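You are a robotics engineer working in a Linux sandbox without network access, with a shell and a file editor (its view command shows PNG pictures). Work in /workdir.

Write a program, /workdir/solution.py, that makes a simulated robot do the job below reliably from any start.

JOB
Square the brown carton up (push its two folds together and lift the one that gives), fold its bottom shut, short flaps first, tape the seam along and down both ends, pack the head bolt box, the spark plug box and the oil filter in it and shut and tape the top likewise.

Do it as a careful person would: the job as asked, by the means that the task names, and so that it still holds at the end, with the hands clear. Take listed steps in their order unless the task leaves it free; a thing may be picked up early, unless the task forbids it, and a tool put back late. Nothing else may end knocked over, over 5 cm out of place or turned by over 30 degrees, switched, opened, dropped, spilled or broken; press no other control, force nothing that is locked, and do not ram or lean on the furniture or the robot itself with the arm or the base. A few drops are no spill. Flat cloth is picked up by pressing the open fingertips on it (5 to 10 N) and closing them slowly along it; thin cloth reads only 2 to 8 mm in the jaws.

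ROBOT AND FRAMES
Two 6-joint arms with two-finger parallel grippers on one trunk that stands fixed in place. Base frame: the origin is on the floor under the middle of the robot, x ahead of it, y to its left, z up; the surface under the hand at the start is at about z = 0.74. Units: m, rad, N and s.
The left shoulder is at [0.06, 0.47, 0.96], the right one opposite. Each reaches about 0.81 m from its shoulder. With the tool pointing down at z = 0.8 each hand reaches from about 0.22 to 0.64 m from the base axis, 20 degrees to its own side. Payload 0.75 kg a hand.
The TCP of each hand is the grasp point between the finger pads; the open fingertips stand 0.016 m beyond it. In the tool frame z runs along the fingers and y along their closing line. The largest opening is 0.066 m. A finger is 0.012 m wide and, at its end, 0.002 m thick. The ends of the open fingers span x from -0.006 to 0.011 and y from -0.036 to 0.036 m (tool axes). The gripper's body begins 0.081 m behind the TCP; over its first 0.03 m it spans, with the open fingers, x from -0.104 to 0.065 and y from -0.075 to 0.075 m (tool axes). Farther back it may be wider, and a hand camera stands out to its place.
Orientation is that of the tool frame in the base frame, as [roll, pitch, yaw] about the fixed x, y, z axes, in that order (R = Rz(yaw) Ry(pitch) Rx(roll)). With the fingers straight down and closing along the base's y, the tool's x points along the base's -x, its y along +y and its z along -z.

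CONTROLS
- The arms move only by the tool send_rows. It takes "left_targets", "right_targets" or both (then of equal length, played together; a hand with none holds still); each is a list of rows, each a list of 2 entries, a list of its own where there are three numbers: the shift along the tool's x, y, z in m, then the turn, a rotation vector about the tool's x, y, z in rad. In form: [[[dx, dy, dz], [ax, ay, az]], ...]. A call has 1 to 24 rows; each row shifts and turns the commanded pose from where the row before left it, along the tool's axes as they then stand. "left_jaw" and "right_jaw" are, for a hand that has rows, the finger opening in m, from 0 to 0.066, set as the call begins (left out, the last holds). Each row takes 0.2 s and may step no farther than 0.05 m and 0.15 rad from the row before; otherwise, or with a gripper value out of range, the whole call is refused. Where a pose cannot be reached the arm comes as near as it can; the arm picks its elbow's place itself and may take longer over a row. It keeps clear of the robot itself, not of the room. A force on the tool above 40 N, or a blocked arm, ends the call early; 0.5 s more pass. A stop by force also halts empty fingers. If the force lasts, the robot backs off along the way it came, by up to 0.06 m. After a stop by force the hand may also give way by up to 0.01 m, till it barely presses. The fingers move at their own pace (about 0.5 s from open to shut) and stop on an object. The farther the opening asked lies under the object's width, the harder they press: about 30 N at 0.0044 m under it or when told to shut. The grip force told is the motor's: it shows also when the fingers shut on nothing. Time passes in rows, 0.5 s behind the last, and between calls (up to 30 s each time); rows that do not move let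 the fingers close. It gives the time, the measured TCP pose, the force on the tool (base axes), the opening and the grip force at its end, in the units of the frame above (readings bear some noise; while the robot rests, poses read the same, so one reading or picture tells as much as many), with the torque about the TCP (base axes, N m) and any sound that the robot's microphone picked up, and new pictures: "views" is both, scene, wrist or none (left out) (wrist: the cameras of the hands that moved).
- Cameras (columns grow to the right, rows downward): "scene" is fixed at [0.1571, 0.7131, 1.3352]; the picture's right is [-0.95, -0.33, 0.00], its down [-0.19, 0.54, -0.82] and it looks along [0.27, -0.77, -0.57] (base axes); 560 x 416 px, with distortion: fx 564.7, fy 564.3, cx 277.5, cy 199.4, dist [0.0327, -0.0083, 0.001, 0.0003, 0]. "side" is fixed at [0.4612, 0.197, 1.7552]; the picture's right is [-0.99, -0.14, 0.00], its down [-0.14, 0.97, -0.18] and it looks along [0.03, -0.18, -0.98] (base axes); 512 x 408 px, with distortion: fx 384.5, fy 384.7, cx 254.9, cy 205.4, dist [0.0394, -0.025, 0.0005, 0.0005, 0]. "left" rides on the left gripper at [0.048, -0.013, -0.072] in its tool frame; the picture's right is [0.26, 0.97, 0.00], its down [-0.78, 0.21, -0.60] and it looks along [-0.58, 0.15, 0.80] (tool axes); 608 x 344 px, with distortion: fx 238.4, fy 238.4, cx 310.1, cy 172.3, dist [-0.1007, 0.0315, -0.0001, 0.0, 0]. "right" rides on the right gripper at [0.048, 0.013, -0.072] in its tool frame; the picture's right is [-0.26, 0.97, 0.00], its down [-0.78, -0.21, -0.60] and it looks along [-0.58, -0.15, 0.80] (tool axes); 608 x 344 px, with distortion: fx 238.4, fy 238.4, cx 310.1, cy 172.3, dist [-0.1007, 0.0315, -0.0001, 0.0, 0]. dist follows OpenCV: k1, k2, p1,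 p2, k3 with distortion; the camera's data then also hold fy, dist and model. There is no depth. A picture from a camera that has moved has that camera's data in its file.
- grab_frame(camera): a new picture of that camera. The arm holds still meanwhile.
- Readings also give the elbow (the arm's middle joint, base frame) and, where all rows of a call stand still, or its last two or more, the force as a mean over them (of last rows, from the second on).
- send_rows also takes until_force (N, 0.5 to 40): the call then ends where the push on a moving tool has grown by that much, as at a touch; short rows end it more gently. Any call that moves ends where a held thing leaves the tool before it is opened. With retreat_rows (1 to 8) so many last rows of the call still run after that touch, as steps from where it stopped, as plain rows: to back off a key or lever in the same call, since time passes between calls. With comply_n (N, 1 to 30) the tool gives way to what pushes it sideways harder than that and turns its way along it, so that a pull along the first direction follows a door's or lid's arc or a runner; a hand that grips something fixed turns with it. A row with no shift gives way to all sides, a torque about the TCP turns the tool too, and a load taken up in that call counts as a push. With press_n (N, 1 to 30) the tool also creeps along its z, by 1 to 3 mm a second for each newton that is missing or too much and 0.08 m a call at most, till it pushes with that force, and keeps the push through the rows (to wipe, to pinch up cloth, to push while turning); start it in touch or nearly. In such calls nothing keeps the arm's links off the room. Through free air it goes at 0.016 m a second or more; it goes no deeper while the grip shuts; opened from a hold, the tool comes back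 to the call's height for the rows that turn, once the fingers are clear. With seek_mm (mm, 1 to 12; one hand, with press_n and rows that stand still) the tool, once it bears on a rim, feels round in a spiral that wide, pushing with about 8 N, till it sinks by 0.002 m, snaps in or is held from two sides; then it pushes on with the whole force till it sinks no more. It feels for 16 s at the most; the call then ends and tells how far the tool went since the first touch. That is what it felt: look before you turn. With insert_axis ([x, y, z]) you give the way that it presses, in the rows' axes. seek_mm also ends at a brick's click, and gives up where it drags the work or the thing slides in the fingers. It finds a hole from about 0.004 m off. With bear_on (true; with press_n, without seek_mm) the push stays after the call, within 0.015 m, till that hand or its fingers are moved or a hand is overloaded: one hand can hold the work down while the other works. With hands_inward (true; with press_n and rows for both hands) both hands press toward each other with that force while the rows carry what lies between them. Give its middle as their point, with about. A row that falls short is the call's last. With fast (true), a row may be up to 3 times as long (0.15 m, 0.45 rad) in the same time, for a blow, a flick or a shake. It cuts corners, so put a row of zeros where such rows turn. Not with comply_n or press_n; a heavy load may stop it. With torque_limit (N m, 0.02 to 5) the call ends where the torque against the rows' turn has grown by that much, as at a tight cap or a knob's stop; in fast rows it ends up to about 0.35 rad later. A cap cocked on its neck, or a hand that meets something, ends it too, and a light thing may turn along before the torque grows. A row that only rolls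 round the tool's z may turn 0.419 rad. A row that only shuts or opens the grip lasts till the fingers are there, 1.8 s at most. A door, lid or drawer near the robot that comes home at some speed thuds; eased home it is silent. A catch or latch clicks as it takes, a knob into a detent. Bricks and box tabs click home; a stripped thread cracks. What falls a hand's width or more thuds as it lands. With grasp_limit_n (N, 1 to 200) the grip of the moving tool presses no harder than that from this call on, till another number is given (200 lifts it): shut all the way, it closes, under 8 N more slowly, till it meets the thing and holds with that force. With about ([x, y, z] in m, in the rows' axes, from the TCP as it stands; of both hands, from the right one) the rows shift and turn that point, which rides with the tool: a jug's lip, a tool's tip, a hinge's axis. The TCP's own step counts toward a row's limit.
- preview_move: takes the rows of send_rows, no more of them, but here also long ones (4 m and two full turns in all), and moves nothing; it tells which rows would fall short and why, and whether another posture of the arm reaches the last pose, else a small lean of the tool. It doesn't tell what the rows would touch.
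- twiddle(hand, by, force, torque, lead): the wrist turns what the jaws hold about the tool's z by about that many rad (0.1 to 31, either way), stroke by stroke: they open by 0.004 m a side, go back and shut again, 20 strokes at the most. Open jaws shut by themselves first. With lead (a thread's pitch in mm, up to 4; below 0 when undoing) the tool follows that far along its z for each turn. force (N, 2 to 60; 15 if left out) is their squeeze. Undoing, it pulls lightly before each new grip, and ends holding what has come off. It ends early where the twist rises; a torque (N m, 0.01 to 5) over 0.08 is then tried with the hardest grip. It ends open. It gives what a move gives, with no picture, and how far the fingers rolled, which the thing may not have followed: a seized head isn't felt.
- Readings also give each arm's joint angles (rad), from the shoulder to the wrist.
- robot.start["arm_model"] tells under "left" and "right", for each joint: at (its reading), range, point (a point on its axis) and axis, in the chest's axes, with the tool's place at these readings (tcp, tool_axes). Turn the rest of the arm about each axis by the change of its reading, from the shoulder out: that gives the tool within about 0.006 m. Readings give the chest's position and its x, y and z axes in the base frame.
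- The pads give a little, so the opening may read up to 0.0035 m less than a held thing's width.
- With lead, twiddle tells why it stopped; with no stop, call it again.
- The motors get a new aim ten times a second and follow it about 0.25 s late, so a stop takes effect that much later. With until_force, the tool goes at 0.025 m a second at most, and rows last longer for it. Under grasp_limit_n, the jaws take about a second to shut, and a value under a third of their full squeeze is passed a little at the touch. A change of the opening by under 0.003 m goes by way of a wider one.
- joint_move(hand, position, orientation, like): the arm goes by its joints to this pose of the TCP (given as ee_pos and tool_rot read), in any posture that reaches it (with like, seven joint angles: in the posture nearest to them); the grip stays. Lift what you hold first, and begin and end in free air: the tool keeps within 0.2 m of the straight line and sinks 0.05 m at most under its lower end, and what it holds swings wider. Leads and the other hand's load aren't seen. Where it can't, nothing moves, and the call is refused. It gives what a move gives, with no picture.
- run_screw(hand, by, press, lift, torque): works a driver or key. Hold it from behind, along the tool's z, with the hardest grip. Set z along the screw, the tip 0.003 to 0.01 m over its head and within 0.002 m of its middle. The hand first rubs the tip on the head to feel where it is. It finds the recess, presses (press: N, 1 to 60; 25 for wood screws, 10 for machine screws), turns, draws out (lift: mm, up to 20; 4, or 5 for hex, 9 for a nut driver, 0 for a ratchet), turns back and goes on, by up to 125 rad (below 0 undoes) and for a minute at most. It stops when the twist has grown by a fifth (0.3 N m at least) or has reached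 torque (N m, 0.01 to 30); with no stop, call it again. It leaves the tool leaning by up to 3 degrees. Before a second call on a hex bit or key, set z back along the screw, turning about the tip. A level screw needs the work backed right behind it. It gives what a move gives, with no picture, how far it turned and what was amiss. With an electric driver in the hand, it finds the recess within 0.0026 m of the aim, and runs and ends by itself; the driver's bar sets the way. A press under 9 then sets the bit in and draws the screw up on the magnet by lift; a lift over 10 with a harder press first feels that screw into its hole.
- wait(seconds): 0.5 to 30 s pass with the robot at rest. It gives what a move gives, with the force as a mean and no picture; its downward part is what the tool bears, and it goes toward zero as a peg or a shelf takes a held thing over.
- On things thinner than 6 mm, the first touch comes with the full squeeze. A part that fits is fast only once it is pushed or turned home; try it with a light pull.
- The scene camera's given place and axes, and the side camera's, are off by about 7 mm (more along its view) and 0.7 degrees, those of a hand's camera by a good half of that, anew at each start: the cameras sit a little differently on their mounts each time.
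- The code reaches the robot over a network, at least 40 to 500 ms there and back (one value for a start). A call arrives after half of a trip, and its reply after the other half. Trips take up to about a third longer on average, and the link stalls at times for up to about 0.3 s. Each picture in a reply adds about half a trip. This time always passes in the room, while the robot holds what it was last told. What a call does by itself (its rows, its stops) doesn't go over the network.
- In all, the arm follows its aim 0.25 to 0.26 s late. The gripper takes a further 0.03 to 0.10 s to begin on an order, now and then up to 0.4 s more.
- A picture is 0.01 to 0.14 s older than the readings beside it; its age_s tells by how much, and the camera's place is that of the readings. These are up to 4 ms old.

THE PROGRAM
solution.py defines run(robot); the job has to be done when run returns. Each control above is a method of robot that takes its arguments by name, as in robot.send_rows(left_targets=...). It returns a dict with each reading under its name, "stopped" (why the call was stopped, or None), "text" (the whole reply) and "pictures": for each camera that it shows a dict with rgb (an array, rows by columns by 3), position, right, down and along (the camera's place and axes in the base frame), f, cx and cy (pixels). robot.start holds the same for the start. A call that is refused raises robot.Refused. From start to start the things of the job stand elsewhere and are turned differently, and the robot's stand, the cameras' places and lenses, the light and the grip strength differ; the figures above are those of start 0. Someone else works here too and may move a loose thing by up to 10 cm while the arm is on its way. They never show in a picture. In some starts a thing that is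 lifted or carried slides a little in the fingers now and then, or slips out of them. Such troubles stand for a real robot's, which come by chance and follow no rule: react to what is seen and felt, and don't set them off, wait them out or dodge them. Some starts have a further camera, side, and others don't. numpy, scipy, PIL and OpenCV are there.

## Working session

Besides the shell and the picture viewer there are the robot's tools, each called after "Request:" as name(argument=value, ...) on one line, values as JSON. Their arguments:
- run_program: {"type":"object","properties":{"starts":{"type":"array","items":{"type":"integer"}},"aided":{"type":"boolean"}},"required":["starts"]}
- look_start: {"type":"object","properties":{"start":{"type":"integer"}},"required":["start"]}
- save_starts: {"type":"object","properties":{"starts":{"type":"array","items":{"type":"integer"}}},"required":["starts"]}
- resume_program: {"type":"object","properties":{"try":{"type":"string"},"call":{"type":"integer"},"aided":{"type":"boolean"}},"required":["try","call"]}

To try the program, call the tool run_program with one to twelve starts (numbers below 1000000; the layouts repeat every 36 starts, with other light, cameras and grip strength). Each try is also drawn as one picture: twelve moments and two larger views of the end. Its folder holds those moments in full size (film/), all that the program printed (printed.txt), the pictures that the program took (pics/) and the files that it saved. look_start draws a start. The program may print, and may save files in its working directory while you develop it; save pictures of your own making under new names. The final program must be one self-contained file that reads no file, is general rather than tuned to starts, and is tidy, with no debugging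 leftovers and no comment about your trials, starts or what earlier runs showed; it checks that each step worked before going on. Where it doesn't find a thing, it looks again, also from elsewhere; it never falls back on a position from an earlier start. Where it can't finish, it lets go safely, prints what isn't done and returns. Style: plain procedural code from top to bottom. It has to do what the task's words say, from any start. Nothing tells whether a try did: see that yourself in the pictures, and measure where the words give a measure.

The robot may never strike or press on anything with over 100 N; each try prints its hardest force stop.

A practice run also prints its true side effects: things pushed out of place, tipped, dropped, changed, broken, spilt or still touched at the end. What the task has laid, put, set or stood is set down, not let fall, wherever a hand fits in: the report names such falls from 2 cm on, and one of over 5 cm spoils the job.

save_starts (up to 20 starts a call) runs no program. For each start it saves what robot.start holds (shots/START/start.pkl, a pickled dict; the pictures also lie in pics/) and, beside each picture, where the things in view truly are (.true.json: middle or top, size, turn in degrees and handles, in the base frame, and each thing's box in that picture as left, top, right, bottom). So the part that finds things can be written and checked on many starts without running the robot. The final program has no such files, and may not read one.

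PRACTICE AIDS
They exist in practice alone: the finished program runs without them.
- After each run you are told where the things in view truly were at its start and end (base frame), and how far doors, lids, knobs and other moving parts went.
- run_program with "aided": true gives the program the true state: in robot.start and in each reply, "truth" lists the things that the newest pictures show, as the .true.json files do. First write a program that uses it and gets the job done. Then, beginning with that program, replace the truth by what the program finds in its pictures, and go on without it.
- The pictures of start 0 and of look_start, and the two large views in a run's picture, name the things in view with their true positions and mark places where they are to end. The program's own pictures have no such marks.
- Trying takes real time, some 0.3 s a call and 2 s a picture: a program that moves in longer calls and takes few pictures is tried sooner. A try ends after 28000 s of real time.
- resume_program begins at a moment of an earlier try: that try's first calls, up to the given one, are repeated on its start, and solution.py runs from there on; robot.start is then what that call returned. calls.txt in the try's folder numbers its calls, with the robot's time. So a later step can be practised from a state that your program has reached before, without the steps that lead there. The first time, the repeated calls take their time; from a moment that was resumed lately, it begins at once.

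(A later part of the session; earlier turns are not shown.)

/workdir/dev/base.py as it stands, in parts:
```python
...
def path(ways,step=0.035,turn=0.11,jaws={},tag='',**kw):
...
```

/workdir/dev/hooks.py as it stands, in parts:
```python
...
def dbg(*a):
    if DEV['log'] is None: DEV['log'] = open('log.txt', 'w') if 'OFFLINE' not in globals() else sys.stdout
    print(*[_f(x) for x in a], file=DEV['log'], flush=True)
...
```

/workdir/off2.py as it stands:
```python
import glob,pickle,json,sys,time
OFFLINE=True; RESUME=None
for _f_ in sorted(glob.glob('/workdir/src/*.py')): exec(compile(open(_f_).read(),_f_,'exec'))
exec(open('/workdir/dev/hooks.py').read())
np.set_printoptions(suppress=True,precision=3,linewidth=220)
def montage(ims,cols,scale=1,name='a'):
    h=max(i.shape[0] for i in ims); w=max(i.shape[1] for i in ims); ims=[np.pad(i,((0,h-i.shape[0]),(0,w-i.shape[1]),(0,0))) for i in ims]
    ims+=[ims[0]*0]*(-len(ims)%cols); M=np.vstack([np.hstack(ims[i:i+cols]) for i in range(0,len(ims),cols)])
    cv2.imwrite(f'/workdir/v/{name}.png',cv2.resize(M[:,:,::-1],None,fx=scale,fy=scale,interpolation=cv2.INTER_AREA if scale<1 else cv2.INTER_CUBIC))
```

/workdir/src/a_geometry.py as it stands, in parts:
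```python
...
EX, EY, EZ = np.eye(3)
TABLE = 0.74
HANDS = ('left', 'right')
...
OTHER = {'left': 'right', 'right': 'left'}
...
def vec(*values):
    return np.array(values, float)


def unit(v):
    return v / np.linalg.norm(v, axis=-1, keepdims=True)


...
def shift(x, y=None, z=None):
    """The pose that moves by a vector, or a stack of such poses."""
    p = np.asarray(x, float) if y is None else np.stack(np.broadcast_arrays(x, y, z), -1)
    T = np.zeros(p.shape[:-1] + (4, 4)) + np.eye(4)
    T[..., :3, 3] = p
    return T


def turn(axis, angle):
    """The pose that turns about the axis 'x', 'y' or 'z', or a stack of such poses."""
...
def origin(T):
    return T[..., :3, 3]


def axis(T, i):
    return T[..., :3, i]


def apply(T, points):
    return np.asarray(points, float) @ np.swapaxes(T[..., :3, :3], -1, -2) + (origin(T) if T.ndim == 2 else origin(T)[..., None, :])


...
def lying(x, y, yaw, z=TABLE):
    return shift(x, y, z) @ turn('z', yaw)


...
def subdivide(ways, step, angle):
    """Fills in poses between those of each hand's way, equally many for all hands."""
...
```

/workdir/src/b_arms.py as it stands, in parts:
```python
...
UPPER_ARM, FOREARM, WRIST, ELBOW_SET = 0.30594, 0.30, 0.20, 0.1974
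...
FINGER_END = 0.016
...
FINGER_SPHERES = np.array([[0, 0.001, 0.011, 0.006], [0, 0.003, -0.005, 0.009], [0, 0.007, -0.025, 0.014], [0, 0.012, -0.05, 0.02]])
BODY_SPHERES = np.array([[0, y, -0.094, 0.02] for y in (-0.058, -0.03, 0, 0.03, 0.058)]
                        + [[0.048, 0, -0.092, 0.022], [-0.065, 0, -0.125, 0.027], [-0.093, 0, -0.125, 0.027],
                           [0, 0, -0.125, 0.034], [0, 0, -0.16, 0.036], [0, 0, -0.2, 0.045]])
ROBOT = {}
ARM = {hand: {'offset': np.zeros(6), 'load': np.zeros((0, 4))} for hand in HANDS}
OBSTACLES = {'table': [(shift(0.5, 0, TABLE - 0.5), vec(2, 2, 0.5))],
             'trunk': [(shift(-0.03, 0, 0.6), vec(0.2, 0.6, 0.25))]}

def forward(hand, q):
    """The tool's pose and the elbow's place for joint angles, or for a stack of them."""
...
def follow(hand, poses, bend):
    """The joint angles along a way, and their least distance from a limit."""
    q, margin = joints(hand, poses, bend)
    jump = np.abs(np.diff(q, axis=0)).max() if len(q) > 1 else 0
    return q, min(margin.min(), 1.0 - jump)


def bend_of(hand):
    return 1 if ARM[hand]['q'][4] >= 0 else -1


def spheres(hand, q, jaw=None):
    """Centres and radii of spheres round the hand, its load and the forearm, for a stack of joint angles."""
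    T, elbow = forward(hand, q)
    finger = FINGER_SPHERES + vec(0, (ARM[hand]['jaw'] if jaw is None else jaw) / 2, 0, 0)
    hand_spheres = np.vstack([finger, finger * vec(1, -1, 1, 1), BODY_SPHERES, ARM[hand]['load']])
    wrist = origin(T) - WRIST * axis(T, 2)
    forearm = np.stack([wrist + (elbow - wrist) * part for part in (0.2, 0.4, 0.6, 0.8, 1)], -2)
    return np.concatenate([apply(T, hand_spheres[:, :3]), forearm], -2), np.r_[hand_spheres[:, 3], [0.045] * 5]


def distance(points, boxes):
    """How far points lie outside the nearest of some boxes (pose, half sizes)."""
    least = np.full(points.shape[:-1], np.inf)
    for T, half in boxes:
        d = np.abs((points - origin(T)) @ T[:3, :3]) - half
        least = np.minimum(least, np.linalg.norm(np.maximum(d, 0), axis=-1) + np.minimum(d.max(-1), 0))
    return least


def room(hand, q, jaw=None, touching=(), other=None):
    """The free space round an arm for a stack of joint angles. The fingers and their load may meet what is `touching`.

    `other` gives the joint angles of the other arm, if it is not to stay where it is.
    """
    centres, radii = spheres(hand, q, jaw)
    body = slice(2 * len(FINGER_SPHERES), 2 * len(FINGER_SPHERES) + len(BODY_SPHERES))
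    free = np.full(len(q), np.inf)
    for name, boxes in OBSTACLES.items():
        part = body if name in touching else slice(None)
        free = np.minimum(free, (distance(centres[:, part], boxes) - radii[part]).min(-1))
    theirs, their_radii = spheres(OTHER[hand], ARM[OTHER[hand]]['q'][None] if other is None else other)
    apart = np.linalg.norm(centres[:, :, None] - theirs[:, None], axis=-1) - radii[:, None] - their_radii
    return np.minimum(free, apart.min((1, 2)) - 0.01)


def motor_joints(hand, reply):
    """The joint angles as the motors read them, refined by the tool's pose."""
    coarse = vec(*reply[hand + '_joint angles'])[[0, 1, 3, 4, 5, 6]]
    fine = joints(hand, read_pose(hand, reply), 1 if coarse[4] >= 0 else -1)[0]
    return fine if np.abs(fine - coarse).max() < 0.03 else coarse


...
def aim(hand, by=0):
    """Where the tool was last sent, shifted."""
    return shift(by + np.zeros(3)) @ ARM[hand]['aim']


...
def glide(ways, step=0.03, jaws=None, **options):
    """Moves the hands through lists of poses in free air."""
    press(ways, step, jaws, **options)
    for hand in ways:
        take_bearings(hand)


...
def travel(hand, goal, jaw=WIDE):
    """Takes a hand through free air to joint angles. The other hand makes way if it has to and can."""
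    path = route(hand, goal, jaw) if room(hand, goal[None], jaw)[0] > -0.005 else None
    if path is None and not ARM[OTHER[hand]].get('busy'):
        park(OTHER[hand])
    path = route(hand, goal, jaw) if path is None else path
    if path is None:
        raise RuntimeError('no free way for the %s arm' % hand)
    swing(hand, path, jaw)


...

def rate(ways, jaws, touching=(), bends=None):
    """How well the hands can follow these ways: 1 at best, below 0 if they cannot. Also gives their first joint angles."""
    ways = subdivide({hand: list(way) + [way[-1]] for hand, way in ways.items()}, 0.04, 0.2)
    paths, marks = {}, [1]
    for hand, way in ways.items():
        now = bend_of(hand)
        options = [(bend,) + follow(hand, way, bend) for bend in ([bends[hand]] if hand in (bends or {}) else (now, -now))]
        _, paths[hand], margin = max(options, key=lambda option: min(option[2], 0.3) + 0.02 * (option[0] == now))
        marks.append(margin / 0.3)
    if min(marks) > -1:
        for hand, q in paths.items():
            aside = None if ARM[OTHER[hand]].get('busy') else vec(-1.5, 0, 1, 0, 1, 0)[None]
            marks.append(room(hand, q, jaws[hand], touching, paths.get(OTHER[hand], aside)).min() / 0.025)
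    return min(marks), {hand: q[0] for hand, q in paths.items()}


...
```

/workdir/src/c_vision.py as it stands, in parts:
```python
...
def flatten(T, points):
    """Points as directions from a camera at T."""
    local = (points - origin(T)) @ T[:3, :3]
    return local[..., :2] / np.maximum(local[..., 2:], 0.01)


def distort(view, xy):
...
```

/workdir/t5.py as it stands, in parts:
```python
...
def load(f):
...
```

```bash
cd /workdir && cat dev/base.py; cat dev/e11.py dev/e14.py dev/e15.py
```

```text
import numpy as np, cv2, time
from scipy.spatial.transform import Rotation as Rot
from scipy.optimize import least_squares
from scipy.ndimage import map_coordinates
EX,EY,EZ=np.eye(3)
TABLE=0.74
def A(*v): return np.array(v,float)
rad=np.radians
def rpy(v): return Rot.from_euler('xyz', v).as_matrix()
def rv(v): return Rot.from_rotvec(v).as_matrix()
def logm(R): return Rot.from_matrix(R).as_rotvec()
def unit(v):
    v=np.asarray(v,float); return v/np.linalg.norm(v)
def frame(z, x):
    z=unit(z); x=np.asarray(x,float); x=unit(x-z*(x@z)); return np.column_stack([x,np.cross(z,x),z])
def Rz(a): c,s=np.cos(a),np.sin(a); return np.array([[c,-s,0],[s,c,0],[0,0,1.]])
def Ry(a): c,s=np.cos(a),np.sin(a); return np.array([[c,0,s],[0,1,0],[-s,0,c]])
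def Rx(a): c,s=np.cos(a),np.sin(a); return np.array([[1.,0,0],[0,c,-s],[0,s,c]])
def tool(az,el,spin=0): return Rz(rad(az))@Ry(rad(90+el))@Rz(rad(spin))
def tip(p,R): return (np.array(p)-0.016*R[:,2],R)
SHOULDER={'left':A(0.06,0.47,0.9605),'right':A(0.06,-0.47,0.9605)}
UP,FORE,HAND,BEND=0.30594,0.30,0.20,0.1974
LO=A(-3.054,-1.815,0.035,-3.054,-1.8326,-3.054); HI=A(3.054,1.2217,3.1067,3.054,2.199,3.054)
def fk(h,q):
    s=1 if h=='right' else -1
    B=Rz(s*q[0]); e=SHOULDER[h]+B@Ry(q[1]+BEND)[:,2]*UP
    F=B@Ry(q[1]+q[2]); w=e+F[:,2]*FORE
    R=F@Rz(s*q[3])@Ry(q[4])@Rz(s*q[5])
    return w+R[:,2]*HAND,R,e,w
def ik(h,p,R,near=None):
    s=1 if h=='right' else -1
    d=np.asarray(p)-R[:,2]*HAND-SHOULDER[h]; L=np.linalg.norm(d)
    az=np.arctan2(d[1],d[0]); r=np.hypot(d[0],d[1])
    c=(L*L-UP*UP-FORE*FORE)/(2*UP*FORE)
    if abs(c)>1: return None
    el=np.arccos(c); a=np.arctan2(r,d[2])-np.arctan2(FORE*np.sin(el),UP+FORE*np.cos(el))
    M=(Rz(az)@Ry(a+el)).T@R
    q5=np.arccos(np.clip(M[2,2],-1,1)); q4=np.arctan2(M[1,2],M[0,2]); q6=np.arctan2(M[2,1],-M[2,0])
    q=A(s*az,a-BEND,el+BEND,s*q4,q5,s*q6)
    if near is None: return q
    f=q+A(0,0,0,np.pi,-2*q5,np.pi)
    for v in (q,f): v[[3,5]]-=2*np.pi*np.round((v-near)[[3,5]]/(2*np.pi))
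    return min((q,f),key=lambda v:np.abs(v-near).sum())
S={'log':open('log.txt','w') if __name__!='__main__' else None}
S['csv']=S['log'] and open('q.txt','w')
def log(*a):
    print(*a,file=S['log'],flush=True)
OFF={'left':np.zeros(6),'right':np.zeros(6)}
def qread(h,r=None):
    r=r or S['r']; q=A(*r[h+'_joint angles'])[[0,1,3,4,5,6]]
    q2=ik(h,A(*r[h+'_ee_pos']),rpy(r[h+'_tool_rot']),q)
    return q if q2 is None or np.abs(q2-q).max()>0.03 else q2
def pose(h,r=None): return fk(h,qread(h,r)+OFF[h])[:2]
def play(q): return A(0.0035,0.0135+0.012*abs(np.sin(q[1]+BEND)),0.008,0.003,0.004,0.003)
def reset(h,cmd=None):
    q=qread(h); r=S['r']
    S[h]=dict(cmd=cmd or (A(*r[h+'_ee_pos']),rpy(r[h+'_tool_rot'])),q=q,s=np.zeros(6),aim=pose(h),bias=np.zeros(6))
def init(robot):
    S['robot']=robot; S['r']=robot.start
    for h in ('left','right'): reset(h)
def jump(h,p,R,near=None):
    q=ik(h,p,R,near)-OFF[h]; pc,Rc=fk(h,q)[:2]
    S['r']=S['robot'].joint_move(hand=h,position=pc.tolist(),orientation=Rot.from_matrix(Rc).as_euler('xyz').tolist(),like=np.insert(q,2,0).tolist())
    reset(h,(pc,Rc)); S[h]['s']=np.clip((q-S[h]['q'])/play(q),-1,1)
    log('jump',h,S['r']['clock'],np.round((pose(h)[0]-p)*1000))
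def between(a,b,t): return a[0]+(b[0]-a[0])*t,a[1]@rv(logm(a[1].T@b[1])*t)
def path(ways,step=0.035,turn=0.11,jaws={},tag='',**kw):
    robot=S['robot']; P={h:[S[h]['aim']] for h in ways}
    for k in range(len(next(iter(ways.values())))):
        n=1
        for h in ways:
            p,R=ways[h][k]; p0,R0=P[h][-1]
            n=max(n,int(np.ceil(np.linalg.norm(p-p0)/step-1e-6)),int(np.ceil(np.linalg.norm(logm(R0.T@R))/turn-1e-6)))
        for h in ways:
            a=P[h][-1]; P[h]+=[between(a,ways[h][k],(i+1)/n) for i in range(n)]
    rows={h:[] for h in ways}; st={h:dict(S[h]) for h in ways}
    for i in range(1,len(next(iter(P.values())))):
        new={}; n=1
        for h in ways:
            t=st[h]; q=ik(h,*P[h][i],t['q']+OFF[h])
            if q is None: log('UNREACHABLE',h,np.round(P[h][i][0],3)); raise RuntimeError('reach')
            q=q-OFF[h]; t['s']=np.clip(t['s']+(q-t['q'])/0.001,-1,1); t['q']=q; t['aim']=P[h][i]
            new[h]=fk(h,q+play(q)*t['s']+t['bias'])[:2]; c=t['cmd']
            n=max(n,int(np.linalg.norm(new[h][0]-c[0])/0.0495)+1,int(np.linalg.norm(logm(c[1].T@new[h][1]))/0.149)+1)
        for h in ways:
            c=st[h]['cmd']; R=c[1]; w=logm(R.T@new[h][1])/n
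            for k in range(n): rows[h].append([(R.T@(new[h][0]-c[0])/n).tolist(),w.tolist()]); R=R@rv(w)
            st[h]['cmd']=new[h]
    n=len(next(iter(rows.values()))); bad=False
    for i in range(0,n,24):
        a={h+'_targets':rows[h][i:i+24] for h in rows}
        for h in jaws: a[h+'_jaw']=jaws[h]
        k2=dict(kw)
        if i+24<n: k2.pop('views',None)
        r=robot.send_rows(**a,**k2); S['r']=r
        extra=[l for l in r['text'].split('\n') if not l.startswith(('left_','right_','clock','chest','right joints','left joints','stops so'))]
        if extra: log('TEXT',extra)
        if r['stopped'] or 'out of reach' in r['text']: bad=True; break
    for h in ways:
        S[h]=st[h]; p,R=S[h]['aim']; m=pose(h)
        log(tag,h[0],'t',r['clock'],'at',np.round(m[0],3),'err',np.round((m[0]-p)*1000).astype(int),'rot',np.round(np.degrees(logm(m[1]@R.T)),1),'F',np.round(r[h+'_ft_force']).astype(int),'gap',r[h+'_finger_gap'],'M',np.round(moment(h),2))
        if not bad: print(h[0],tag or '-',*np.round(np.r_[S[h]['q'],S[h]['s'],ik(h,*S[h]['cmd'],S[h]['q']),qread(h),r[h+'_ft_force']],5),file=S['csv'],flush=True)
        if bad: reset(h)
    return r
def moment(h):
    r=S['r']; return A(*r[h+'_wrist_torque'])+np.cross(HAND*rpy(r[h+'_tool_rot'])[:,2],r[h+'_ft_force'])
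def go(goals,**kw): return path({h:[g] for h,g in goals.items()},**kw)
def aim(h,d=0): return (S[h]['aim'][0]+d,S[h]['aim'][1])
def settle(*hands,**kw):
    for h in hands:
        t=S[h]; e=t['q']-qread(h); big=np.abs(e)>0.0015
        t['bias']=t['bias']+np.where(big,e,0); t['s']=np.where(big,np.sign(e),t['s'])
    return go({h:aim(h) for h in hands},**kw)
TR={}
def truth(r=None):
    r=r or S['r']
    for t in r.get('truth') or []: TR[t['name']]=t
    return TR
def snap(cam='side',tag=''):
    r=S['robot'].grab_frame(camera=cam); T={t['name']:t for t in r.get('truth') or []}; TR.update(T)
    c=T.get('brown carton',{})
    log('##',tag,c.get('centre'),c.get('yaw'),c.get('tilt'),' '.join('%s=%d'%(''.join(w[0] for w in n[13:].replace(' flap','').replace('bottom','B').replace('top','T').split()),t['now']) for n,t in sorted(T.items()) if 'now' in t))
    for n,t in T.items():
        if 'tape' in n and S.get('gunlog'): log('   ',{k:v for k,v in t.items() if k not in ('box','size')})
    return r
def learn(*hands):
    for h in hands: S[h]['bias']=S[h]['bias']+S[h]['q']-qread(h)
def fly(goals,**kw):
    r=go(goals,**kw); learn(*goals); return r
def touch(h,d,force=5,**kw):
    r=go({h:aim(h,d)},step=0.004,until_force=force,tag='touch',**kw)
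    return r['stopped']
def lag(h,d): return (S[h]['aim'][0]-pose(h)[0])@d
def feel(dirs,most,step=0.004,limit=0.0035):
    """advance the hands in small steps until each lags; returns hand -> contact position"""
    hit={}; base={h:lag(h,d) for h,d in dirs.items()}
    for k in range(int(most/step+0.5)):
        live={h:d for h,d in dirs.items() if h not in hit}
        if not live: break
        go({h:aim(h,d*step) for h,d in live.items()},tag='feel')
        for h,d in live.items():
            if lag(h,d)-base[h]>limit: hit[h]=pose(h)[0]
    return hit
import pickle,base64
class Counter:
    def __init__(s,r,n): s._r=r; s.n=n
    def __getattr__(s,k):
        v=getattr(s._r,k)
        if k in ('start','Refused'): return v
        def f(*a,**kw):
            s.n+=1; return v(*a,**kw)
        return f
K={}
def mark(name):
    st=dict(left=S['left'],right=S['right'],OFF=OFF,K=K,TR=TR,n=S['robot'].n,name=name,r={k:v for k,v in S['r'].items() if k not in ('pictures','truth')})
    pickle.dump(st,open(f'mark_{name}.pkl','wb')); log('MARK',name,S['robot'].n)
def begin(robot):
    st=pickle.loads(base64.b64decode(RESUME)) if RESUME else None
    init(Counter(robot,st['n'] if st else 0))
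    if not st: return None
    S['left'],S['right'],S['r']=st['left'],st['right'],st['r']; OFF.update(st['OFF']); K.update(st['K']); TR.update(st['TR'])
    return st['name']
def stages(robot,fs):
    at=begin(robot); names=[f.__name__ for f in fs]
    for f in fs[names.index(at)+1 if at else 0:]:
        f(); mark(f.__name__)
def dense(ps,step=0.03,turn=0.1):
    out=[ps[0]]
    for b in ps[1:]:
        a=out[-1]; n=int(max(np.linalg.norm(b[0]-a[0])/step,np.linalg.norm(logm(a[1].T@b[1]))/turn))+1
        out+=[between(a,b,(i+1)/n) for i in range(n)]
    return out
def follow(h,ps,q):
    m=9
    for p,R in dense(ps):
        q=ik(h,p,R,q)
        if q is None: return -9,None
        m=min(m,(q-LO).min(),(HI-q).min(),abs(q[4])-0.15,q[2]-BEND-0.25)
    return m,q
def branch(h,ps):
    q=ik(h,*ps[0])
    if q is None: return -9,None
    f=q+A(0,0,0,np.pi,-2*q[4],np.pi); f[[3,5]]=(f[[3,5]]+np.pi)%(2*np.pi)-np.pi
    return max(((follow(h,ps,v)[0],v) for v in (q,f)),key=lambda t:t[0])
def ready(h,ps,jaw=None):
    m,q=branch(h,ps); m2,q2=follow(h,[S[h]['aim']]+ps,S[h]['q']+OFF[h]); log('ready',h,round(m,2),round(m2,2),None if q is None else np.degrees(q).round())
    if m2<min(m,0.2)-0.02:
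        side=1 if h=='left' else -1; p,R=aim(h); park=A(0.36,0.18 if side>0 else -0.47,1.08)
        way=[(p-0.05*R[:,2],R),(park,R)]
        if follow(h,[aim(h)]+way,S[h]['q']+OFF[h])[0]<0.03: way=[(p-0.05*R[:,2],R),(A(p[0],p[1]+side*0.12,max(p[2],1.05)),R)]
        path({h:way}); jump(h,park,ps[0][1],q)
    fly({h:ps[0]},jaws={} if jaw is None else {h:jaw})
def upright():
    t=TR['brown carton']; yaw=t['yaw']; u=Rz(rad(yaw))[:,0]; w=np.cross(EZ,u); b=rad(TR['brown carton left wall']['now'])
    return A(*t['centre'])+0.077*(w*np.sin(b)+u*np.cos(b)),u,w,yaw
def ends(c,yaw,half,el=35):
    u=Rz(rad(yaw))[:,0]
    return {h:pad(c-s*half*u,tool(yaw+90-90*s,50+5*s),-s*u) for h,s in (('left',1),('right',-1))}
def turned():
    c,u,w,yaw=upright(); c1=c+0.005*EZ; c2=A(0.41,-0.15,c1[2])
    fly({'right':aim('right',0.08*EZ+0.02*w),'left':aim('left',0.08*EZ-0.02*w)},step=0.015)
    fly({'right':aim('right',0.02*EZ+0.14*u),'left':aim('left',0.02*EZ-0.14*u)})
    seq=[ends(c1+0.12*EZ,yaw,0.16),ends(c1,yaw,0.135),ends(c1,yaw,0.107)]+[ends(c1+(c2-c1)*t+0.015*EZ,yaw+(-45-yaw)*t,0.107) for t in np.linspace(0,1,7)]+[ends(c2-0.002*EZ,-45,0.107),ends(c2,-45,0.135)]
    for h in ('left','right'): ready(h,[s[h] for s in seq],0.066)
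    fly(seq[1]); go(seq[2],step=0.006); snap('side','held'); track(seq[3:-2],step=0.015); snap('side','turned'); go(seq[-2],step=0.006); go(seq[-1],step=0.006)
    fly({'left':aim('left',0.12*EZ),'right':aim('right',A(-0.06,-0.08,0.10))}); snap('side','free')
def held():
    c,u,w,yaw=upright(); K['c']=c,u,w,yaw
    seq=[straddle(c,u,w,yaw-35,z,-0.03) for z in (0.09,0.055,0.002)]
    ready('left',seq,0.066); fly({'left':seq[1]}); go({'left':seq[2]},step=0.01); settle('left')
    feel({'left':-EZ},0.02,step=0.003,limit=0.004); snap('side','pressed')
def inhand():
    g=TR['red tape gun']; p,R=pose('right'); h=R.T@(A(*g['handles'][0])-p); c=R.T@(A(*g['centre'])-p)
    d=np.arctan2((c-h)[0],(c-h)[2]); X=Rz(np.pi)@Ry(-d)@np.column_stack([EZ,EY,-EX]); K['X']=X; K['roller']=h+X@A(0.2355,-0.033,0); log('inhand',np.degrees(d))
def armed():
    K['names']=list(TR); g=TR['red tape gun']; Gr=Rz(rad(g['yaw'])); Gp=A(*g['centre'])
    p=Gp+Gr@A(-0.10,-0.017,0.010)
    for off in (0,3,-3,6,-6,9,-9):
        R=tool(g['yaw']+off,90,180)
        if abs(ik('right',p,R)[5])<2.97: break
    ready('right',[(p+0.25*EZ,R),(p,R)],0.066)
    fly({'right':(p+0.05*EZ,R)})
    fly({'right':(p,R)},step=0.015)
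    go({'right':aim('right')},jaws={'right':0}); S['r']=S['robot'].wait(seconds=1); gun('right')
    path({'right':[(p+Gr@A(0.12*(1-np.cos(a)),0,0.30*np.sin(a)),Rz(rad(g['yaw']))@Ry(rad(10)*np.sin(a))@Rz(-rad(g['yaw']))@R) for a in rad(np.arange(10,91,10))]},step=0.025); gun('side'); inhand()
def both(tag): gun('scene',tag); S['robot'].grab_frame(camera='side')
def G(a,z,lean):
    c,u,w,yaw=K['c']; return gunpose(c-a*u+(0.0525+z)*EZ,lean,-u)
def near():
    r=0.0125; p,R=aim('right'); q=S['right']['q']; goal=G(-0.17,0.0,5); d=ik('right',*goal)[5]-q[5]; log(np.degrees(q).round(),np.degrees(d))
    path({'right':[(p,Rz(-d*t)@R) for t in (0.2,0.4,0.6,0.8)]})
    fly({'right':goal}); gun('side'); inhand()
    fly({'right':G(-0.145,-0.05,5)},step=0.02); settle('right'); both('near')
def started():
    r=0.0125
    go({'right':G(-0.114-r+0.008,-0.05,5)},step=0.004); both('touch')
    go({'right':G(-0.114-r+0.008,-0.004,5)},step=0.005); both('up')
    path({'right':[G(-0.114-(r-0.006)*np.cos(a),(r-0.006)*np.sin(a),5+5*a) for a in rad(A(30,60,90))]+[G(-0.07,r-0.006,12)]},step=0.005); both('over')
def laid():
    r=0.0125
    p,R=aim('left'); path({'left':[(p-0.02*R[:,2]+0.02*EZ,R),(p-0.16*R[:,2]+0.02*EZ,R)]},step=0.02); both('left gone')
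    go({'right':G(0.0,r-0.006,30)},step=0.008); both('mid')
    go({'right':G(0.09,r-0.006,42)},step=0.008); both('end')
def run(robot): stages(robot,[shut,turned,held,armed,near,started,laid])
def see(tag,cam='side'): 
    snap(cam,tag); g=TR['red tape gun']; gc=A(*g['centre']); h=A(*g['handles'][0]); c,u,w,yaw=upright()
    d=unit(gc-h); y=unit(u-d*(u@d)); a=np.arctan2(0.017,0.094); gx=d*np.cos(a)-y*np.sin(a); gy=d*np.sin(a)+y*np.cos(a); ro=gc+0.1415*gx-0.05*gy
    log('     roller a,w,z',np.round(A(-(ro-c)@u,(ro-c)@w,(ro-c)[2]-0.0525)*1000),'lean',round(np.degrees(np.arctan2(gx@u,-gx[2]))),g['yaw'],g['tilt'],'Mw %.2f Mt %.2f Mz %.2f'%(moment('right')@w,-moment('right')@u,moment('right')[2]),'left',np.round((pose('left')[0]-aim('left')[0])*1000))
    return A(-(ro-c)@u,(ro-c)@w,(ro-c)[2]-0.0525)
def Gf(a,z,lean,Fa=0,Fz=0):
    c,u,w,yaw=K['c']; l=rad(lean); dr=0.2355*A(-np.cos(l),np.sin(l))-0.033*A(np.sin(l),np.cos(l))
    p=G(a,z,lean)[0]; R=G(a,z,lean+11.5*(dr@A(Fa,Fz)))[1]
    return p-0.004*Fa*u+0.0022*Fz*EZ+0.008*w,R
def ripped(r): return 'heard' in r['text'] and 'rip' in r['text'].split('heard')[-1].split('\n')[0]
r0=0.0125
def probe():
    go({'left':aim('left',-0.03*EZ)},step=0.005); lean=-21
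    for N in (2.5,3.5,4.5,5.5,6.5):
        go({'right':Gf(-0.114-r0-0.003,-0.065,lean)},step=0.01)
        a=go({'right':Gf(-0.114-r0,-0.065,lean,N)},step=0.006); see(N)
        b=go({'right':Gf(-0.114-r0,-0.04,lean,N,1)},step=0.005); see(N)
        if ripped(a) or ripped(b): break
        go({'right':Gf(-0.114-r0-0.003,-0.04,lean)},step=0.01)
    K['N']=N+0.5
def over():
    N=K['N']
    go({'right':Gf(-0.114-r0,0,-21,N,1)},step=0.005); see('top')
    for t in (30,60,90):
        path({'right':[Gf(-0.114-r0*np.cos(a),r0*np.sin(a),-21+t/5,N*np.cos(a)+np.sin(a),np.cos(a)-N*np.sin(a)) for a in rad(A(t-15,t))]},step=0.005); see(t)
    go({'right':Gf(-0.06,r0,10,1,-N)},step=0.006); see('on')
def side():
    c,u,w,yaw=K['c']; N=K['N']
    R=tool(-85,35); at=lambda z:(c+0.066*w-0.0*u+(0.0525+z+0.005)*EZ-0.016*R[:,2],R)
    p,R0=aim('left'); path({'left':[(A(p[0],p[1],at(0.02)[0][2]),R0),at(0.02)]},step=0.012,jaws={'left':0.03}); 
    go({'left':at(-0.045)},step=0.008); see('side')
    go({'right':Gf(0.0,r0,30,1,-N)},step=0.008); see('mid')
    go({'right':Gf(0.10,r0,50,1,-N)},step=0.008); see('end')
def down():
    N=K['N']
    for t in (0,30,60,90):
        path({'right':[Gf(0.114+r0*np.sin(a),r0*np.cos(a),52+t/12,np.cos(a)-N*np.sin(a),-N*np.cos(a)-np.sin(a)) for a in rad(A(max(0,t-15),t))]},step=0.005); see(t)
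    go({'right':Gf(0.114+r0,-0.03,60,-N,-1)},step=0.005); see('down')
    go({'right':Gf(0.114+r0,-0.06,60,-N,-1)},step=0.005); see('down')
    go({'right':Gf(0.114+r0+0.02,-0.06,58)},step=0.008)
    go({'right':Gf(0.114+r0+0.05,0.08,35)},step=0.015); see('away')
    fly({'left':aim('left',0.09*EZ)},step=0.015)
    c,u,w,yaw=K['c']; e=c-0.114*u+0.03*EZ; R=tool(-85,30); fly({'left':(e-0.17*R[:,2]+0.02*w,R)},jaws={'left':0.066}); see('watch','left'); snap('scene')
def run(robot): stages(robot,[near,probe,over,side,down])
def down():
    N=K['N']; c,u,w,yaw=K['c']; L=68
    def put(a,z,dw=0,**k):
        p,R=G(a,z,L); return go({'right':(p+dw*w,R)},step=0.005,**k)
    go({'left':aim('left',-0.015*EZ)},step=0.005); see('top')
    go({'right':Gf(0.13,r0,55,1,-N*0.4)},step=0.005); see('edge')
    a,z=0.14,-0.005; put(a,z); m=see('off'); dw=-m[1]; a+=0.135-m[0]; z+=-0.03-m[2]; put(a,z,dw); m=see('fix')
    for k in range(12):
        a-=0.006; r=put(a,z,dw); m=see(k)
        if ripped(r): break
    for k in range(4):
        z-=0.010; r=put(a,z,dw); m=see('down')
    K['azw']=a,z,dw
def off():
    a,z,dw=K['azw']; c,u,w,yaw=K['c']
    go({'right':G(0.16,-0.05,68)},step=0.008); see('free')
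    go({'right':Gf(0.114+r0+0.03,0.02,45)},step=0.015); see('away')
    go({'right':Gf(0.114+r0+0.0,0.08,25)},step=0.015); see('away')
    fly({'left':aim('left',0.11*EZ)},step=0.015)
    e=c-0.114*u+0.03*EZ; R=tool(-85,30); fly({'left':(e-0.17*R[:,2]+0.02*w,R)},jaws={'left':0.066}); see('watch','left'); snap('scene')
def run(robot): stages(robot,[side,down,off])
```

View /workdir/start0/pics/000_side.png

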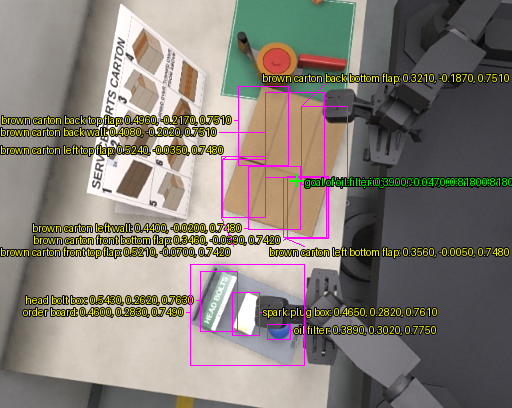

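```bash
cd /workdir && cat lay2.py | head -40; python3 - <<'E'
import json,glob
for s in range(36):
    T={}
    for f in glob.glob(f'shots/{s}/pics/*.true.json'):
        d=json.load(open(f))
        for t in (d if isinstance(d,list) else d.get('things',d.get('truth',[]))): T[t['name']]=t
    if s==0: print(sorted(T))
    g=lambda n:(' '.join('%6.3f'%v for v in T[n]['centre'][:2])+' %4d'%T[n]['yaw']) if n in T else ' '*18
    print('%2d'%s,'C',g('brown carton'),'| G',g('red tape gun'),'| B',g('head bolt box'),'| P',g('spark plug box'),'| F',g('oil filter')[:13])
E
```

```text
import pickle,json,glob
exec(open('dev/base.py').read()); exec(open('dev/vis0.py').read())
out=[]
for s in range(36):
    d=pickle.load(open(f'shots/{s}/start.pkl','rb')); T={}
    for f in glob.glob(f'shots/{s}/pics/*.true.json'):
        j=json.load(open(f)); j=j if isinstance(j,list) else j.get('things',j)
        for t in j: T[t['name']]=t
    g=lambda n:'%.2f %.2f %d'%(*T[n]['centre'][:2],T[n]['yaw']) if n in T else '-'
    print(s,'C',g('brown carton'),'G',g('red tape gun'),'B',g('order board'),end=' || ' if s%2==0 else '\n')
    pic=d['pictures'].get('side',d['pictures']['scene']); im=np.ascontiguousarray(ortho(pic,camof(pic),0.74,0.1,0.8,-0.7,0.5,0.0045)[:,:,::-1])
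    for x in (0.25,0.6): r=int((0.8-x)/0.0045); im[r,::3]=(0,0,255)
    P=[A(0.41,-0.155)+Rz(rad(-42))[:2,:2]@A(a*0.114,b*0.079) for a,b in ((1,1),(1,-1),(-1,-1),(-1,1))]
    cv2.polylines(im,[np.int32([((0.5-p[1])/0.0045,(0.8-p[0])/0.0045) for p in P])],True,(255,0,0),1)
    cv2.putText(im,str(s),(2,14),0,0.5,(0,255,255),1); out.append(im)
cv2.imwrite('v/a.png',np.vstack([np.hstack(out[i:i+6]) for i in range(0,36,6)]))
['brown carton', 'brown carton back bottom flap', 'brown carton back top flap', 'brown carton back wall', 'brown carton front bottom flap', 'brown carton front top flap', 'brown carton inside', 'brown carton left bottom flap', 'brown carton left top flap', 'brown carton left wall', 'head bolt box', 'oil filter', 'order board', 'spark plug box']
 0 C  0.434 -0.055 -100 | G                    | B  0.543  0.262 -105 | P  0.465  0.282 -105 | F  0.389  0.302
 1 C  0.418 -0.064  -68 | G                    | B  0.539  0.242  174 | P  0.547  0.321  174 | F  0.555  0.400
 2 C  0.407 -0.069  -89 | G                    | B  0.355  0.182  138 | P  0.408  0.241  138 | F  0.461  0.299
 3 C  0.384 -0.124  -86 | G  0.512 -0.472   -2 | B  0.620  0.177  -93 | P  0.540  0.180  -93 | F  0.461  0.184
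 4 C  0.455 -0.154  -86 | G                    | B  0.605  0.078 -136 | P  0.549  0.135 -136 | F  0.495  0.192
 5 C                    | G                    | B  0.617  0.263    2 | P  0.620  0.183    2 | F  0.623  0.104
 6 C  0.434 -0.141  -94 | G                    | B  0.335  0.137  124 | P  0.401  0.182  124 | F  0.467  0.226
 7 C  0.441 -0.108  -89 | G                    | B  0.410  0.253   70 | P  0.486  0.226   70 | F  0.560  0.200
 8 C  0.332 -0.140  -95 | G  0.476 -0.547   -7 | B  0.487  0.080 -136 | P  0.431  0.138 -136 | F  0.377  0.196
 9 C                    | G                    | B  0.641  0.112 -167 | P  0.623  0.190 -167 | F  0.605  0.267
10 C  0.412 -0.142  -65 | G                    | B  0.393  0.168   74 | P  0.470  0.145   74 | F  0.545  0.123
11 C  0.436 -0.161  -84 | G                    | B  0.557  0.197  -59 | P  0.489  0.156  -59 | F  0.421  0.115
12 C  0.403 -0.201  -93 | G                    | B  0.384  0.080  116 | P  0.456  0.116  116 | F  0.527  0.150
13 C  0.418 -0.086  -90 | G                    | B  0.497  0.258  -94 | P  0.417  0.264  -94 | F  0.338  0.269
14 C  0.471 -0.150  -87 | G  0.431 -0.487  -14 | B  0.498  0.287   14 | P  0.517  0.209   14 | F  0.536  0.132
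15 C  0.438 -0.186  -63 | G  0.478 -0.533    2 | B  0.418  0.107  135 | P  0.475  0.163  135 | F  0.531  0.218
16 C  0.457 -0.084  -93 | G                    | B  0.429  0.261   78 | P  0.507  0.244   78 | F  0.584  0.227
17 C  0.418 -0.186  -90 | G                    | B  0.497  0.067 -178 | P  0.494  0.147 -178 | F  0.491  0.226
18 C  0.435 -0.116 -106 | G                    | B  0.428  0.264   80 | P  0.507  0.251   80 | F  0.585  0.237
19 C  0.385 -0.097  -85 | G  0.457 -0.432   19 | B  0.546  0.163  162 | P  0.570  0.239  162 | F  0.595  0.314
20 C  0.466 -0.101 -110 | G                    | B  0.568  0.297  -68 | P  0.494  0.268  -68 | F  0.420  0.238
21 C  0.465 -0.210  -98 | G                    | B  0.413  0.058   78 | P  0.491  0.042   78 | F  0.568  0.026
22 C  0.409 -0.076  -72 | G                    | B  0.514  0.280 -115 | P  0.442  0.314 -115 | F  0.370  0.348
23 C  0.442 -0.194  -84 | G                    | B  0.382  0.180   19 | P  0.409  0.105   19 | F  0.435  0.030
24 C  0.418 -0.036  -90 | G  0.448 -0.420    0 | B  0.532  0.330  -78 | P  0.454  0.313  -78 | F  0.376  0.297
25 C  0.424 -0.214  -81 | G  0.394 -0.619    6 | B  0.521  0.086 -162 | P  0.497  0.162 -162 | F  0.472  0.237
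26 C  0.375 -0.119  -87 | G                    | B  0.424  0.282   64 | P  0.496  0.247   64 | F  0.567  0.212
27 C  0.418 -0.086  -90 | G                    | B  0.524  0.121 -158 | P  0.495  0.195 -158 | F  0.466  0.269
28 C                    | G  0.546 -0.507   -4 | B  0.561  0.021  167 | P  0.579  0.099  167 | F  0.598  0.176
29 C  0.400 -0.038  -83 | G  0.439 -0.371    9 | B  0.496  0.368    2 | P  0.499  0.288    2 | F  0.502  0.209
30 C  0.438 -0.080  -82 | G                    | B  0.584  0.196 -158 | P  0.554  0.270 -158 | F  0.524  0.344
31 C  0.471 -0.130  -67 | G                    | B  0.376  0.186  111 | P  0.451  0.214  111 | F  0.525  0.243
32 C                    | G                    | B  0.558  0.166  -87 | P  0.479  0.162  -87 | F  0.400  0.157
33 C                    | G                    | B  0.478  0.268   45 | P  0.534  0.211   45 | F  0.590  0.155
34 C  0.404 -0.112 -119 | G                    | B  0.360  0.180  158 | P  0.389  0.254  158 | F  0.418  0.328
35 C  0.391 -0.146  -88 | G                    | B  0.461  0.239  -22 | P  0.430  0.165  -22 | F  0.400  0.091
```

```bash
cd /workdir
python3 - <<'E'
import re
s=open('src/b_arms.py').read()
a=s.index('def room(hand'); b=s.index('def motor_joints')
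s=s[:a]+'''def room(hand, q, jaw, touching=(), moving=()):
    """The free space round an arm for a stack of joint angles.

    The fingers and their load may meet what is `touching`, and what is `moving` does not count.
    """
    centres, radii = spheres(hand, q, jaw)
    body = slice(2 * len(FINGER_SPHERES), 2 * len(FINGER_SPHERES) + len(BODY_SPHERES) + 5)
    free = np.full(len(q), np.inf)
    for name, boxes in OBSTACLES.items():
        if name not in moving:
            part = body if name in touching else slice(None)
            free = np.minimum(free, (distance(centres[:, part], boxes) - radii[part]).min(-1))
    if OTHER[hand] not in moving:
        free = np.minimum(free, (distance_to_arm(centres, OTHER[hand]) - radii).min(-1) - 0.01)
    return free


def distance_to_arm(points, hand):
    centres, radii = spheres(hand, ARM[hand]['q'][None], ARM[hand]['jaw'])
    return (np.linalg.norm(points[..., None, :] - centres[0], axis=-1) - radii).min(-1)


'''+s[b:]
a=s.index('def spheres(hand'); b=s.index('def distance(points')
s=s[:a]+'''def spheres(hand, q, jaw):
    """Centres and radii of spheres round the fingers, the gripper, the forearm and the load, for a stack of joint angles."""
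    T, elbow = forward(hand, q)
    finger = FINGER_SPHERES + vec(0, jaw / 2, 0, 0)
    gripper = np.vstack([finger, finger * vec(1, -1, 1, 1), BODY_SPHERES])
    wrist = origin(T) - WRIST * axis(T, 2)
    forearm = np.stack([wrist + (elbow - wrist) * part for part in (0.2, 0.4, 0.6, 0.8, 1)], -2)
    load = ARM[hand]['load']
    return (np.concatenate([apply(T, gripper[:, :3]), forearm, apply(T, load[:, :3])], -2),
            np.r_[gripper[:, 3], [0.045] * 5, load[:, 3]])


'''+s[b:]
a=s.index('def rate(ways')
s=s[:a]+'''def rate(hand, way, jaw, touching=(), moving=()):
    """How well a hand can follow a way: 1 at best, below 0 if it cannot. Also gives the first joint angles."""
    way = subdivide({hand: list(way) + [way[-1]]}, 0.04, 0.2)[hand]
    now = bend_of(hand)
    q, margin = follow(hand, way, now)
    if margin < 0.3:
        q, margin = max((q, margin), follow(hand, way, -now), key=lambda path: path[1] + 0.02 * (path[0][0, 4] * now > 0))
    mark = min(margin / 0.3, 1)
    if mark > -1:
        mark = min(mark, room(hand, q, jaw, touching, (OTHER[hand],) * (not ARM[OTHER[hand]]['busy']) + moving).min() / 0.025)
    return mark, q[0]


def best(hand, way_of, options, jaw, touching=(), moving=()):
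    """The way that rates best, with its mark. Options are a cost, which counts against the mark, and arguments for `way_of`."""
    top, chosen = -np.inf, None
    for cost, *choice in sorted(options, key=lambda option: option[0]):
        if 1 - cost <= top:
            break
        way = way_of(*choice)
        mark, q = rate(hand, way, jaw, touching, moving)
        if mark - cost - (mark < 0) > top:
            top, chosen = mark - cost - (mark < 0), {'mark': mark, 'way': way, 'q': q, 'jaw': jaw, 'choice': choice}
    return chosen


def worst(plans):
    return min(plan['mark'] for plan in plans.values())


def approach(plans):
    """Brings the hands to the first poses of their ways, in a posture from which they can follow them."""
    dbg('approach', {hand: (plan['mark'], plan['choice']) for hand, plan in plans.items()})
    if worst(plans) < -0.3:
        raise RuntimeError('it is out of reach or hemmed in')
    for hand in 2 * sorted(plans, key=lambda hand: -room(hand, plans[hand]['q'][None], plans[hand]['jaw'])[0]):
        if np.abs(plans[hand]['q'] - ARM[hand]['q']).max() > 0.1 or ARM[hand]['jaw'] != plans[hand]['jaw']:
            travel(hand, plans[hand]['q'], plans[hand]['jaw'])


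def part_of(plans, first, last=None):
    return {hand: plan['way'][first:last] for hand, plan in plans.items()}


def withdraw(*hands):
    """Draws hands back along their fingers and upward until they are clear."""
    for _ in range(4):
        tight = [hand for hand in hands if room(hand, ARM[hand]['q'][None], ARM[hand]['jaw'])[0] < 0.02]
        if tight:
            glide({hand: [aim(hand, 0.025 * unit(EZ - axis(aim(hand), 2)))] for hand in tight}, 0.015)


def fingertip(T, finger=0, jaw=0):
    """The tool's pose that puts the end of a finger (-1 or 1, or 0 for their middle) at T."""
    return T @ shift(0, -finger * jaw / 2, -FINGER_END)
'''
s=s.replace("'load': np.zeros((0, 4))} for","'load': np.zeros((0, 4)), 'busy': False} for").replace("ARM[OTHER[hand]].get('busy')","ARM[OTHER[hand]]['busy']")
s=s.replace("""             'trunk': [(shift(-0.03, 0, 0.6), vec(0.2, 0.6, 0.25))]}""","""             'trunk': [(shift(-0.03, 0, 0.6), vec(0.2, 0.6, 0.24))],
             'back of the table': [(shift(0.63, 0, TABLE) @ turn('y', 34) @ shift(0.1, 0, 0.16), vec(0.1, 2, 0.18))]}""")
open('src/b_arms.py','w').write(s)
E
python3 - <<'E'
exec(open('/workdir/off2.py').read())
CAL=pickle.load(open('cal2.pkl','rb')); ims=[]
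for f,(V,T,off,cam,p,true) in list(CAL.items())[:6]:
    CAMERA.clear(); CAMERA.update(cam)
    for h in HANDS: ARM[h]['offset']=off[h]
    L=[v for v in V if v['name']=='left']; Rv=[v for v in V if v['name']=='right']
    ims+=[L[0]['rgb'],L[-1]['rgb'],Rv[-1]['rgb']]
    b=T.get('order board'); print(b and {k:b[k] for k in ('centre','size','yaw')})
    if b:
        v=L[-1]; P=apply(lying(*b['centre'][:2],b['yaw'],0.748),np.array([[x,y,0] for x in(-0.06,0.06) for y in (-0.12,-0.09,0.09,0.12)])); px=distort(v,flatten(eye(v),P)).astype(int)
        tint=np.exp(np.median(CAMERA['left']['tints'],axis=0)); rgb=(cv2.GaussianBlur(v['rgb'].astype(np.float32),(0,0),1.5)+8)/tint; rgb/=np.percentile(rgb[::4,::4,1],92)
        print([ (round(float(np.log(c[0]/c[1])),2),round(float(np.log(c[1]/c[2])),2),round(float(c[1]),2)) for x,y in px if 0<=x<608 and 0<=y<344 for c in [rgb[y,x]]])
montage(ims,3,0.75)
E
```

```text
{'centre': [0.622, 0.195, 0.749], 'size': [0.16, 0.27, 0.018], 'yaw': -167.0}
[(-0.06, -0.12, 0.84), (-0.33, -0.53, 0.54), (-0.55, 0.25, 0.7), (-0.09, -0.08, 0.56), (-0.02, -0.04, 0.31), (-0.0, -0.04, 0.29), (-0.31, 0.13, 0.7), (-0.06, -0.1, 0.57)]
{'centre': [0.455, 0.216, 0.749], 'size': [0.16, 0.27, 0.018], 'yaw': 111.0}
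[(-0.06, -0.11, 0.8), (-0.06, -0.11, 0.79), (-0.41, 0.19, 0.53), (-0.06, -0.1, 0.39), (-0.42, -0.62, 0.45), (-0.06, -0.12, 0.77), (-0.49, 0.21, 0.63), (-0.06, -0.11, 0.46)]
{'centre': [0.535, 0.18, 0.749], 'size': [0.16, 0.27, 0.018], 'yaw': -93.0}
[(-0.06, -0.11, 0.82), (-0.06, -0.11, 0.79), (-0.12, 0.0, 0.63), (-0.23, 0.05, 0.9), (0.0, -0.02, 0.26), (-0.01, -0.03, 0.21), (-0.24, 0.08, 0.45), (-0.38, 0.14, 0.77)]
{'centre': [0.496, 0.041, 0.749], 'size': [0.16, 0.27, 0.018], 'yaw': 78.0}
[(-0.05, -0.11, 0.88), (-0.05, -0.11, 0.86), (-0.46, 0.21, 0.59), (0.03, 0.01, 0.28), (-0.06, -0.1, 0.8), (-0.03, -0.08, 0.51), (-0.66, 0.3, 0.58), (-0.09, -0.07, 0.38)]
{'centre': [0.489, 0.266, 0.749], 'size': [0.16, 0.27, 0.018], 'yaw': -68.0}
[(-0.03, -0.03, 0.95), (-0.29, 0.12, 0.79), (-0.07, -0.11, 0.59), (-0.03, -0.03, 1.04), (-0.74, 0.31, 0.61)]
{'centre': [0.518, 0.204, 0.749], 'size': [0.16, 0.27, 0.018], 'yaw': 14.0}
[(-0.06, -0.13, 0.86), (-0.04, -0.1, 0.84), (-0.08, -0.1, 1.01), (-0.03, -0.1, 0.43), (-0.05, -0.1, 0.88), (-0.04, -0.1, 0.88), (-0.78, 0.34, 0.57), (-0.01, -0.05, 0.35)]
```

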